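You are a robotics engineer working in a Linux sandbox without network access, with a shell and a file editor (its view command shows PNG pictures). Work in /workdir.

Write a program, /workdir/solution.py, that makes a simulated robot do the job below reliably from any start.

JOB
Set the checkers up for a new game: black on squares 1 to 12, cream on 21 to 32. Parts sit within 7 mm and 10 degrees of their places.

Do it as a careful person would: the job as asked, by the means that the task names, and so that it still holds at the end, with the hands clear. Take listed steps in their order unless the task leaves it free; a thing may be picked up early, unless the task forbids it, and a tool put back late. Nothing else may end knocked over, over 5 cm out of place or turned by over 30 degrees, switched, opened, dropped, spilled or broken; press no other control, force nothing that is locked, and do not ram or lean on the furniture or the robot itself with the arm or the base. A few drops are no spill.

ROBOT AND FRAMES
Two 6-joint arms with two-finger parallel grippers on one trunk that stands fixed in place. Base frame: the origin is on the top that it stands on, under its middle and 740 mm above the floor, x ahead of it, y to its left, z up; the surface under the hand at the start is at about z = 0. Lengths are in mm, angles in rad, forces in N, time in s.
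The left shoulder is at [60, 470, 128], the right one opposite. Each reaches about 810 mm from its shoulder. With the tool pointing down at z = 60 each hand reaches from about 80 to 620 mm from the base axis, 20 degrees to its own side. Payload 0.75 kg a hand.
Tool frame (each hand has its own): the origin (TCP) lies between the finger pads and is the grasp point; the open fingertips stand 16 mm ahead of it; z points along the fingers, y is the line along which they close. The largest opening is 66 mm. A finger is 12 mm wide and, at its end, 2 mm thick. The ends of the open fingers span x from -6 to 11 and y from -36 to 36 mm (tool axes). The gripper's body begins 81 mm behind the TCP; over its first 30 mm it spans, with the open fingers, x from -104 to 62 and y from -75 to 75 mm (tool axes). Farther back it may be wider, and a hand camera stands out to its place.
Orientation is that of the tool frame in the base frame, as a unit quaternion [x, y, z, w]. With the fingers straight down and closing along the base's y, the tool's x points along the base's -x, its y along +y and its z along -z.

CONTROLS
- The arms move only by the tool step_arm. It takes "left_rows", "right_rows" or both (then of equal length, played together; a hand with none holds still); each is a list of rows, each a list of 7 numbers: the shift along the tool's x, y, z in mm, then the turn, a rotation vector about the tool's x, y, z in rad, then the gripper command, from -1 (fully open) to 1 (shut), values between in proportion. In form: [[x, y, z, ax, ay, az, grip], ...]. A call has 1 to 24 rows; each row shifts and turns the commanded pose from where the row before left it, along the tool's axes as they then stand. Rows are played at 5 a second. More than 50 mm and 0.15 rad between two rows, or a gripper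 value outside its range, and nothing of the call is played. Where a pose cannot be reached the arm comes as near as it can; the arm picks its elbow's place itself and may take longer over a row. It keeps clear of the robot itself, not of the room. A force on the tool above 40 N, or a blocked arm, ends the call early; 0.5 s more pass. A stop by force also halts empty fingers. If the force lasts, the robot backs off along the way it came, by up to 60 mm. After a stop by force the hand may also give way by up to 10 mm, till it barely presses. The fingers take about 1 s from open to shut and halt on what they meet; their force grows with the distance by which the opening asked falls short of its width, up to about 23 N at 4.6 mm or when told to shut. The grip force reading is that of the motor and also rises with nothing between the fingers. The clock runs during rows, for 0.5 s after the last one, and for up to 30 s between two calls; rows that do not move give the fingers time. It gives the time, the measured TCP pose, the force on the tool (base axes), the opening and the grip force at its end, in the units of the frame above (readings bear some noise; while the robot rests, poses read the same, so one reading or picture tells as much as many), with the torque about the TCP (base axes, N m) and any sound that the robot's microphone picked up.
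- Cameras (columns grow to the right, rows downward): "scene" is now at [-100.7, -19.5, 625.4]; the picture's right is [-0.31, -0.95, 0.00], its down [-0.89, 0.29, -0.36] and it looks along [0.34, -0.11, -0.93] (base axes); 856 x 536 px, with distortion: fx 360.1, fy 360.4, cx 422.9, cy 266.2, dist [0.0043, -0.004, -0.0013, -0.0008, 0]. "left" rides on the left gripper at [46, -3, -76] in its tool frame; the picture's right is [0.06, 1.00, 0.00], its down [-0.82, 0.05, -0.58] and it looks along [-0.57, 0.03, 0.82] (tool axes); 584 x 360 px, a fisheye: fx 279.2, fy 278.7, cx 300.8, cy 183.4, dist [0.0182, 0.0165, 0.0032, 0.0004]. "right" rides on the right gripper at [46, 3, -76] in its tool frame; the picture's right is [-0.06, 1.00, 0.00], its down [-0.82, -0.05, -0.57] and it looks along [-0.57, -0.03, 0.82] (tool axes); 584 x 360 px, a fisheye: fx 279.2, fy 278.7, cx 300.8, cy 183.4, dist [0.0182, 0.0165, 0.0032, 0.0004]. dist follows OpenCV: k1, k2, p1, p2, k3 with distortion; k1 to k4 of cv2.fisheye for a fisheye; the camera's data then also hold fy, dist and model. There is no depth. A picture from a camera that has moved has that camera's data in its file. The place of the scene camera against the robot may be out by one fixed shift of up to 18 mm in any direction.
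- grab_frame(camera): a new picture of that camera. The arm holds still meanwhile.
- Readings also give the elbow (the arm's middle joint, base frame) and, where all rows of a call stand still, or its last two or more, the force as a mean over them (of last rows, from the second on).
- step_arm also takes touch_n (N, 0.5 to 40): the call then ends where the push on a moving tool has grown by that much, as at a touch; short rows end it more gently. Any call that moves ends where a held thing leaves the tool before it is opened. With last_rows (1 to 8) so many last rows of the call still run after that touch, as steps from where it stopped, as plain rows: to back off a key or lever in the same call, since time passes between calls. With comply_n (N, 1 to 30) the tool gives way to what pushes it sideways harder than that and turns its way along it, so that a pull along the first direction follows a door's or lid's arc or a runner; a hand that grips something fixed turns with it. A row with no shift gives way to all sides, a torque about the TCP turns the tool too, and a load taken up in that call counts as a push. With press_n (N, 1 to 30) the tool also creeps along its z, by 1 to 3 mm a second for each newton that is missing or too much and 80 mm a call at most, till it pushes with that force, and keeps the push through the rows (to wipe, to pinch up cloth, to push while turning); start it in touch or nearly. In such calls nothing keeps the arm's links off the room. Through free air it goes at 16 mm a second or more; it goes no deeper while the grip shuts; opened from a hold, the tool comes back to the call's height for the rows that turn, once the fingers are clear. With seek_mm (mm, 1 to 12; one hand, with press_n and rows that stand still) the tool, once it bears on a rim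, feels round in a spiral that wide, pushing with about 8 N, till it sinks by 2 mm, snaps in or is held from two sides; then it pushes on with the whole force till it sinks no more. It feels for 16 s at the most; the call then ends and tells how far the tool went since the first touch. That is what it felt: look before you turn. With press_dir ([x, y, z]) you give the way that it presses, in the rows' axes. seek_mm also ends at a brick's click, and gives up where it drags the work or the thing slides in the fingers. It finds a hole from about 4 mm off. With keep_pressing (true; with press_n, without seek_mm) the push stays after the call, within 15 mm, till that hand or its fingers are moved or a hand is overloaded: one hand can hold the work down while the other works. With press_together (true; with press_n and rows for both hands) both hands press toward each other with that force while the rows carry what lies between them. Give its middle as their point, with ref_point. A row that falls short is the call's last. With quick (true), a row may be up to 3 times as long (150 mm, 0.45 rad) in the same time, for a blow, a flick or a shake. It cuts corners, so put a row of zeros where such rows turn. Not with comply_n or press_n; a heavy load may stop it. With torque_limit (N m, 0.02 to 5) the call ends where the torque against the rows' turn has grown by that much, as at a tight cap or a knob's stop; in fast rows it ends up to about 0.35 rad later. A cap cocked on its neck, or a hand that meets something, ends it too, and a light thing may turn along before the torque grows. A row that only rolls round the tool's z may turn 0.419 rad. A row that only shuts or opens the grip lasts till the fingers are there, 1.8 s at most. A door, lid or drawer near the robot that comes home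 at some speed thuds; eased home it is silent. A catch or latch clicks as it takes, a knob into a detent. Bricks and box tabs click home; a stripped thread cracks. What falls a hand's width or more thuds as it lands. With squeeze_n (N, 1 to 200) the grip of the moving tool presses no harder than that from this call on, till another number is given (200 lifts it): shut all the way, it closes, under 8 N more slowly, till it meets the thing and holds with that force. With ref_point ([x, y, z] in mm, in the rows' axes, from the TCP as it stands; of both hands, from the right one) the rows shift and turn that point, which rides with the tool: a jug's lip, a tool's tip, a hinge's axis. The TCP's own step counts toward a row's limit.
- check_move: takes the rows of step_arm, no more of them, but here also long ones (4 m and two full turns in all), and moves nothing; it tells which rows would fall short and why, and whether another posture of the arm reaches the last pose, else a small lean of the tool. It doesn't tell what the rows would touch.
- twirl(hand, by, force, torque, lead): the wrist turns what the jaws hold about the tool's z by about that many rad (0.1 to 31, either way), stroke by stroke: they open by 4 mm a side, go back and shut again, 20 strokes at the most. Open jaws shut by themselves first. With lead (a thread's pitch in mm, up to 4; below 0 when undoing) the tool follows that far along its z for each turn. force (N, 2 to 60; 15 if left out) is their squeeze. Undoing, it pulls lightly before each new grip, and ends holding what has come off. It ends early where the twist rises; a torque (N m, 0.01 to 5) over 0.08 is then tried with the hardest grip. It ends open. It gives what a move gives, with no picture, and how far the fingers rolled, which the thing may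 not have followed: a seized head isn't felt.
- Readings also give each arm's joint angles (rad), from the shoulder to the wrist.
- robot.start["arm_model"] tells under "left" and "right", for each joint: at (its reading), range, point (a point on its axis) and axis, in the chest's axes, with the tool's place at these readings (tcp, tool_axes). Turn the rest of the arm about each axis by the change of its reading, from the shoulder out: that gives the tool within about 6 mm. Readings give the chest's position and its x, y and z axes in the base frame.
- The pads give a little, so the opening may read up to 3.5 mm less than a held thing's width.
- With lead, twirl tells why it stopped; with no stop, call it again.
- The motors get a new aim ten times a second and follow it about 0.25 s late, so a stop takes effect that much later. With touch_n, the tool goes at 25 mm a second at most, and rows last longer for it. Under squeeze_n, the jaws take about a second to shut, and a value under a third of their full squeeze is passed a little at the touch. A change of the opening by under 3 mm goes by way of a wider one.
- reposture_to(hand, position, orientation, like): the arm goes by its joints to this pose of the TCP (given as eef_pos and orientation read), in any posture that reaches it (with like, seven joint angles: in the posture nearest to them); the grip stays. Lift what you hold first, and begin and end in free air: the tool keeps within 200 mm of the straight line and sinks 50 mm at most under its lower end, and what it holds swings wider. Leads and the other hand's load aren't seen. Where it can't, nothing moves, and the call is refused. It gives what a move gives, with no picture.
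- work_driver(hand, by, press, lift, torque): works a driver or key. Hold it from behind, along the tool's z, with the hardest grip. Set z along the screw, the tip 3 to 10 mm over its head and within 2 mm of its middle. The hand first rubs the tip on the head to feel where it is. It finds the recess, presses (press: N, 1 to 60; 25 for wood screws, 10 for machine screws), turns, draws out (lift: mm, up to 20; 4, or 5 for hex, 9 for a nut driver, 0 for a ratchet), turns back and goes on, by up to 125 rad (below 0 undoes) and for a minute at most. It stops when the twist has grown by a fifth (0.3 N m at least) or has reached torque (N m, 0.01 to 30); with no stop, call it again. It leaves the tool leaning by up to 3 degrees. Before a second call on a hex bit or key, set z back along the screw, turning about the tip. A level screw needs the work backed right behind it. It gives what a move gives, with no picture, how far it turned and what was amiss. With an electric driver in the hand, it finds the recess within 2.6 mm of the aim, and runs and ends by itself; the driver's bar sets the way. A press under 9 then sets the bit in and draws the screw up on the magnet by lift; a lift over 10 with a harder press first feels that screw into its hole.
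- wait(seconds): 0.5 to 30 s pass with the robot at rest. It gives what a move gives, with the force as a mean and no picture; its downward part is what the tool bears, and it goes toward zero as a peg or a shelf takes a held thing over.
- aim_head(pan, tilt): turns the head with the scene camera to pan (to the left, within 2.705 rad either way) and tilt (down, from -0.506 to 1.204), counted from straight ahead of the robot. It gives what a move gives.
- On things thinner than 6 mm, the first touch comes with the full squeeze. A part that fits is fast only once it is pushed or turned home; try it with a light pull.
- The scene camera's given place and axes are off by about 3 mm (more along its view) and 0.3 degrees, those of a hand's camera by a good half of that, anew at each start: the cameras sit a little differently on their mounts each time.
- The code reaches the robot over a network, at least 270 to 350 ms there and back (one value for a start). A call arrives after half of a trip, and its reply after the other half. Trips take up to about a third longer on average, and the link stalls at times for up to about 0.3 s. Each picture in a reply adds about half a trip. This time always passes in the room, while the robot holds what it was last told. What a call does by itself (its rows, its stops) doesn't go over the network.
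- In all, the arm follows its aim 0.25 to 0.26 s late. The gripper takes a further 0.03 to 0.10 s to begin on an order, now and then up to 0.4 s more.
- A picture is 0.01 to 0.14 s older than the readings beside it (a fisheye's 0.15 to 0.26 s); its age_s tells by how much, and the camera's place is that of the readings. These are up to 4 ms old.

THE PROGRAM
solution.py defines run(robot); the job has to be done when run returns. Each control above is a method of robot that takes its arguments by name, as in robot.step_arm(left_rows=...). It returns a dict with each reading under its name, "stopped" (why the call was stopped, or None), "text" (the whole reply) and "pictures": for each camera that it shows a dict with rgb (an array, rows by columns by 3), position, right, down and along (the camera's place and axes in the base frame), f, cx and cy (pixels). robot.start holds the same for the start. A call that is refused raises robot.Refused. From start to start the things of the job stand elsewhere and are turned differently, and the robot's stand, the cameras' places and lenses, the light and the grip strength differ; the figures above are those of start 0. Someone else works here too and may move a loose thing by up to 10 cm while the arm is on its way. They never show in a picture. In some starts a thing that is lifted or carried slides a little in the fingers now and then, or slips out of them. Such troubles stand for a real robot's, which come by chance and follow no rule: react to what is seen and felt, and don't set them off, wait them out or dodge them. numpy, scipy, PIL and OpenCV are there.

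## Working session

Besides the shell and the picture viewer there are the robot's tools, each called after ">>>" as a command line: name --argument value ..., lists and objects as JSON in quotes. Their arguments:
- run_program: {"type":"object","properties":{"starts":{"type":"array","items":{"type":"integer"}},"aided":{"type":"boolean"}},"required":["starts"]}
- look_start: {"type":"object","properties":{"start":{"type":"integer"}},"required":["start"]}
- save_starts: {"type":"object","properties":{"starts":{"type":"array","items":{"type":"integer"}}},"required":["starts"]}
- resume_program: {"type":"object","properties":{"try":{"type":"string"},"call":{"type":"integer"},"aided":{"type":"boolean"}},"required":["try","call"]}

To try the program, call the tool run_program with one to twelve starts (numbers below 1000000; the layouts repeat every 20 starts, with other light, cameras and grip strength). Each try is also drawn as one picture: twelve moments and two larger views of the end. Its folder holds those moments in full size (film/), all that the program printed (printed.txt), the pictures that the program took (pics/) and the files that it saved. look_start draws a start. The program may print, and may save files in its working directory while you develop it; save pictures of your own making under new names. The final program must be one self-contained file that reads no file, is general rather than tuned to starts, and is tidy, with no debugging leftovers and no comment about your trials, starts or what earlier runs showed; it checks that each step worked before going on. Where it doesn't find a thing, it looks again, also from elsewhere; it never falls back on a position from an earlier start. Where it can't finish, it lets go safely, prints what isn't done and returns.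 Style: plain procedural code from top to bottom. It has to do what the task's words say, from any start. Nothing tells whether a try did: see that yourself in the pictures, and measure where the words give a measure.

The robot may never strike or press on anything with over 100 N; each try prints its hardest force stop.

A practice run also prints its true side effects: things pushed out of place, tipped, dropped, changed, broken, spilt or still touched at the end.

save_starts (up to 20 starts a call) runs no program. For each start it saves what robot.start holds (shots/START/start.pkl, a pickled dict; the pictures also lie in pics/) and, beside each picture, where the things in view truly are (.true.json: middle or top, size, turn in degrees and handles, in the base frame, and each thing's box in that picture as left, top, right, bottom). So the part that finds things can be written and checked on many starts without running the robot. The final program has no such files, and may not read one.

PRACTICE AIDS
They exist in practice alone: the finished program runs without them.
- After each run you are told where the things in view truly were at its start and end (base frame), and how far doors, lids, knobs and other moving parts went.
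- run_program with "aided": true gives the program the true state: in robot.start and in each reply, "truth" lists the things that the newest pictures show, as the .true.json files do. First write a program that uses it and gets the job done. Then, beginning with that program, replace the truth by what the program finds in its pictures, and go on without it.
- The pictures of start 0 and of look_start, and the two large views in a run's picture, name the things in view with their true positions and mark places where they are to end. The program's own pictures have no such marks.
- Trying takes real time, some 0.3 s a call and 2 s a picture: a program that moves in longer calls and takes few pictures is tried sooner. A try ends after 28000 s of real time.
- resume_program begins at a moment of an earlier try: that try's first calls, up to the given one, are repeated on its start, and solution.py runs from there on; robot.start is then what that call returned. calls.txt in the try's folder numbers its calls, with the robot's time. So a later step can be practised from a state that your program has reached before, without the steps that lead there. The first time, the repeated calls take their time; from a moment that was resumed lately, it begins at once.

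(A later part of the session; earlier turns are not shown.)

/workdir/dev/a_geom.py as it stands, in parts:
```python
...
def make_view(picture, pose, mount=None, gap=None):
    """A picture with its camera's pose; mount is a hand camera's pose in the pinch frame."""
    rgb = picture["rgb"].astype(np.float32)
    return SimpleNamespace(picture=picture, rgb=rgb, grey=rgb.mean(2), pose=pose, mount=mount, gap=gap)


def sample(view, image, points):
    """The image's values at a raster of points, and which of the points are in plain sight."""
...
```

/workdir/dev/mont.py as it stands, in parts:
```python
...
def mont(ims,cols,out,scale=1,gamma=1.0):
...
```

View /tmp/a.png

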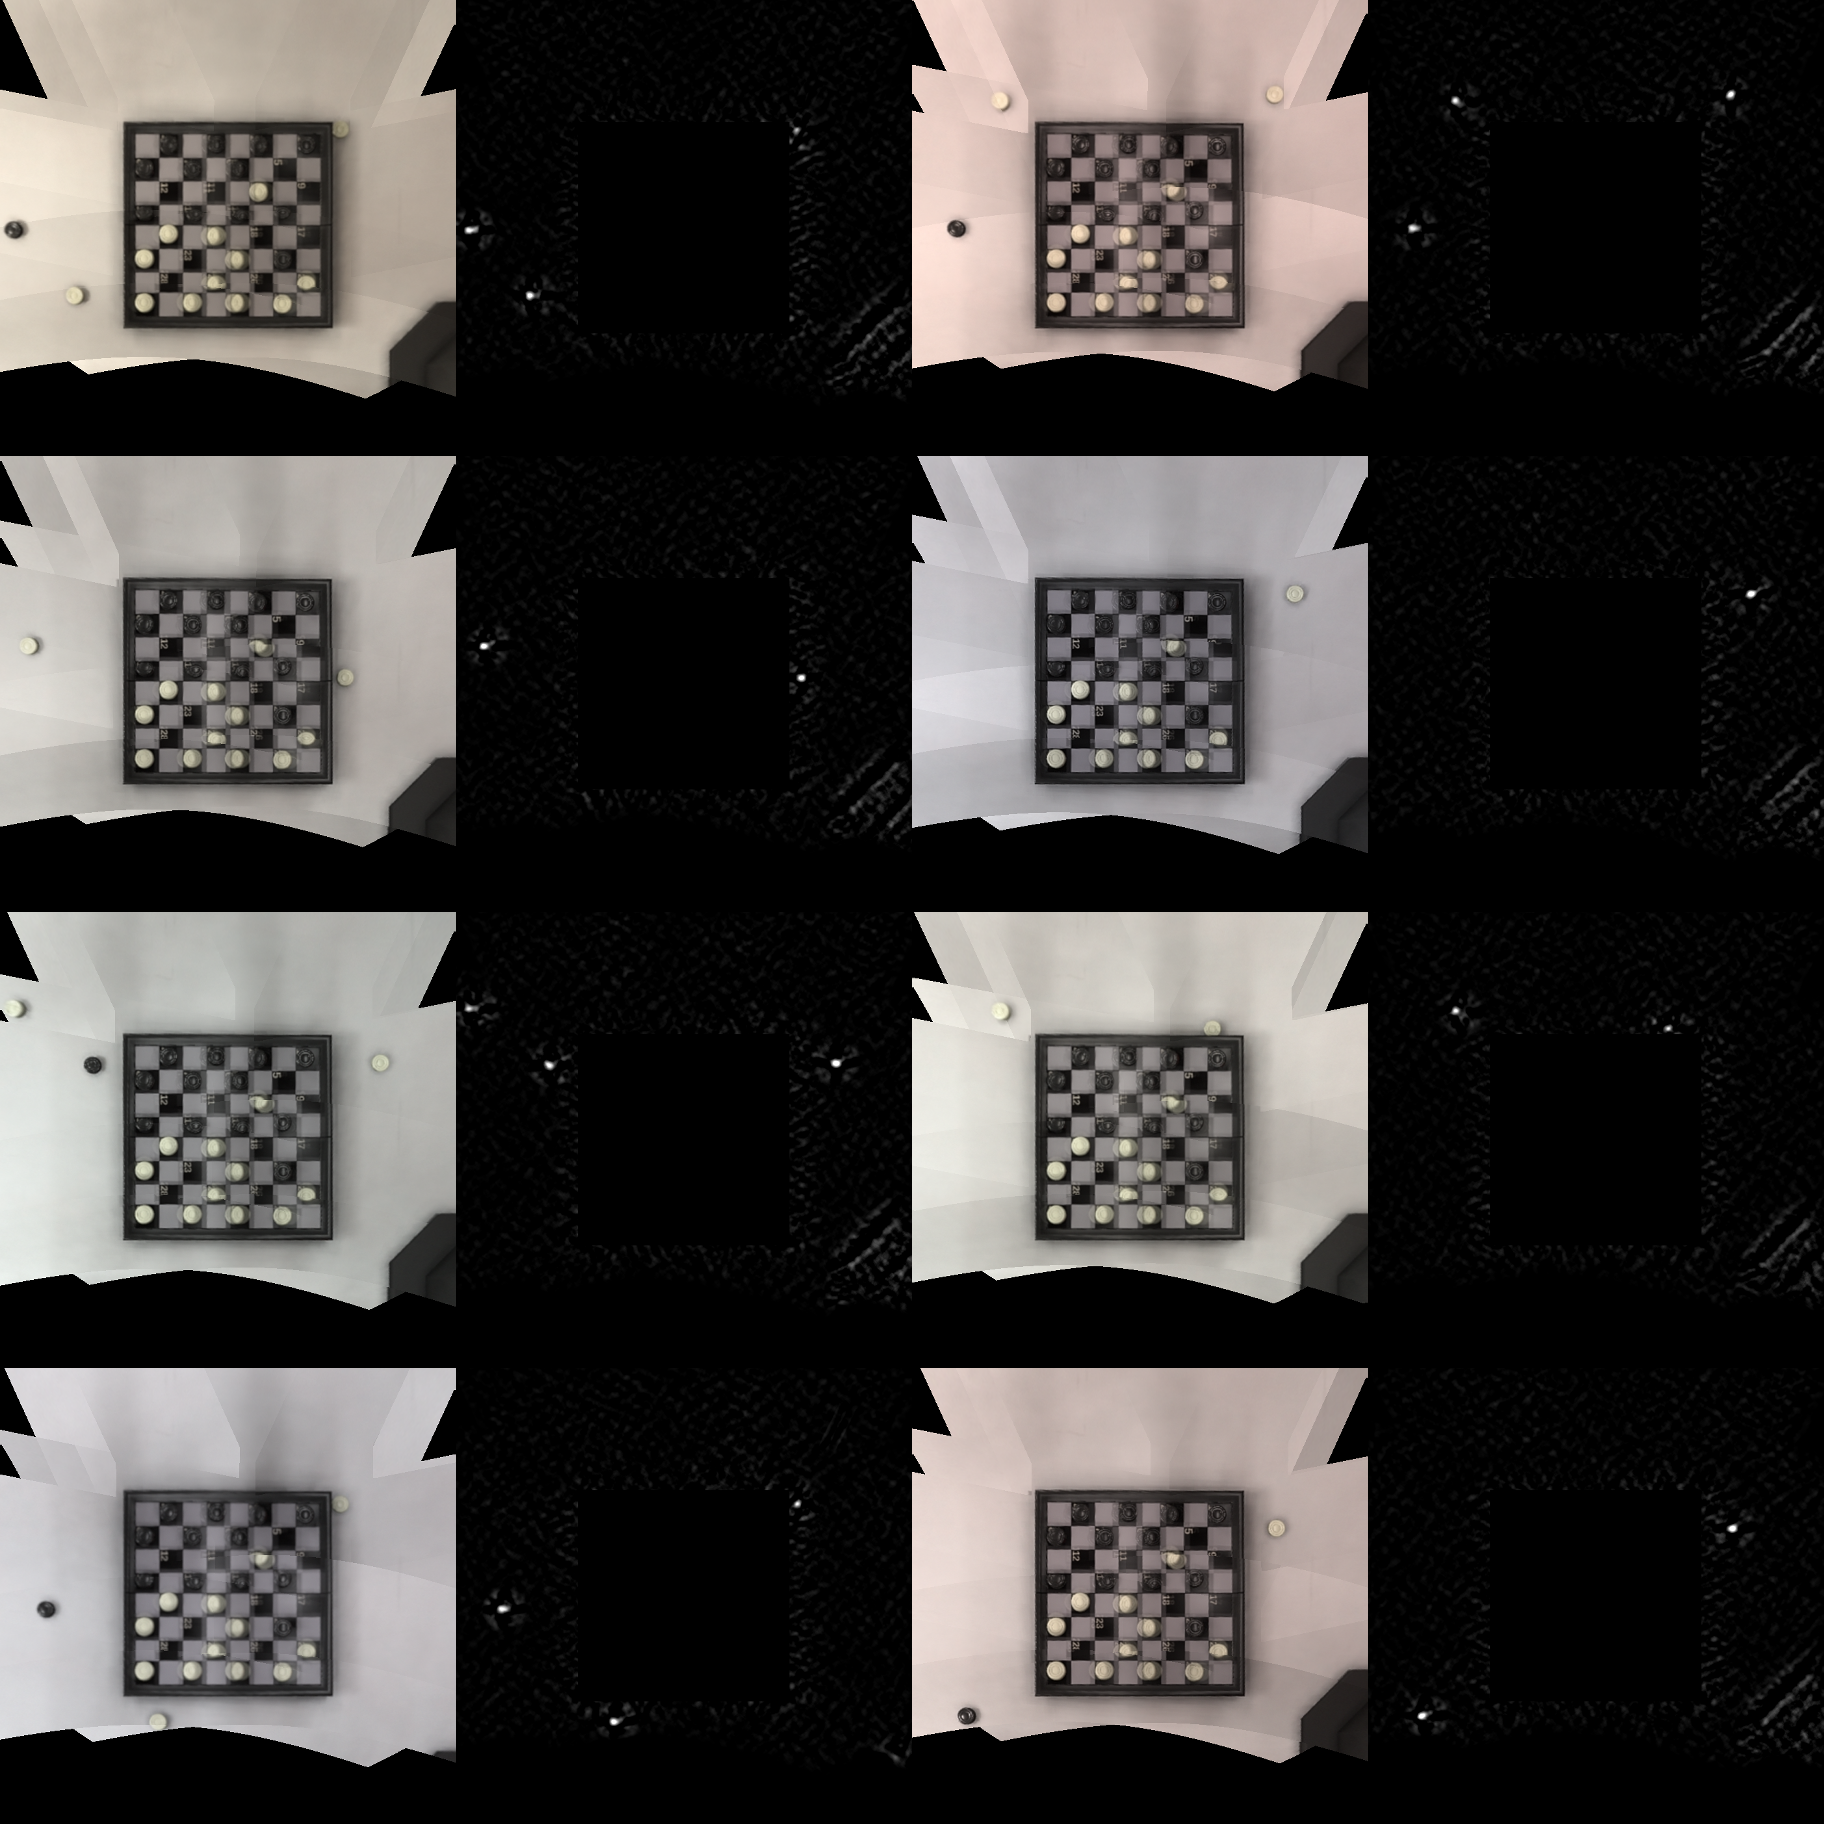

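```bash
cd /workdir && cat > dev/t12.py <<'E'
import sys,time; sys.path.insert(0,'dev')
from a_geom import *; from mont import *
import pickle
D=pickle.load(open('dev/data.pkl','rb'))
ims=[]
l=D[18][14]; v=make_view(l['pic'],l['mount'])
for sg in (1,-1):
    z,x=np.meshgrid(np.arange(-70,10,0.1),np.arange(-40,40,0.1),indexing='ij')
    pts=np.stack([x,np.full_like(x,sg*32.9+0.1),z],-1)
    im,_=sample(v,l['pic']['rgb'][...,::-1].copy(),pts); im=im.copy()
    im[::100,::4]=(0,0,255); im[::4,::100]=(0,0,255)
    ims.append(im)
mont(ims,2,'/tmp/a.png',gamma=0.5)
L=pickle.load(open('runs/005_start11/log.pkl','rb'))
print([(i,l['tag'],list(l)) for i,l in enumerate(L)][:3],[l['tag'] for l in L])
E
time python dev/t12.py
```

```text
[(0, '', ['tag', 'cam', 'pic', 'r', 'cmd', 'grip']), (1, '', ['tag', 'cam', 'pic', 'r', 'cmd', 'grip']), (2, '', ['tag', 'cam', 'pic', 'r', 'cmd', 'grip'])] ['', '', '', '', 'touch', 'touch', 'touch', 'touch', '', '', 'before grip', 'gripped', 'lifted', '', '', 'down', 'open', '', '', 'before grip', 'gripped', 'lifted', '', '', 'down', 'open', '', '', 'before grip', 'gripped', 'lifted', '', '', 'down', 'open', '', '', 'before grip', 'gripped', 'lifted', '', '', 'down', 'open', '']
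real	0m4.029s
user	0m1.025s
sys	0m3.213s
```

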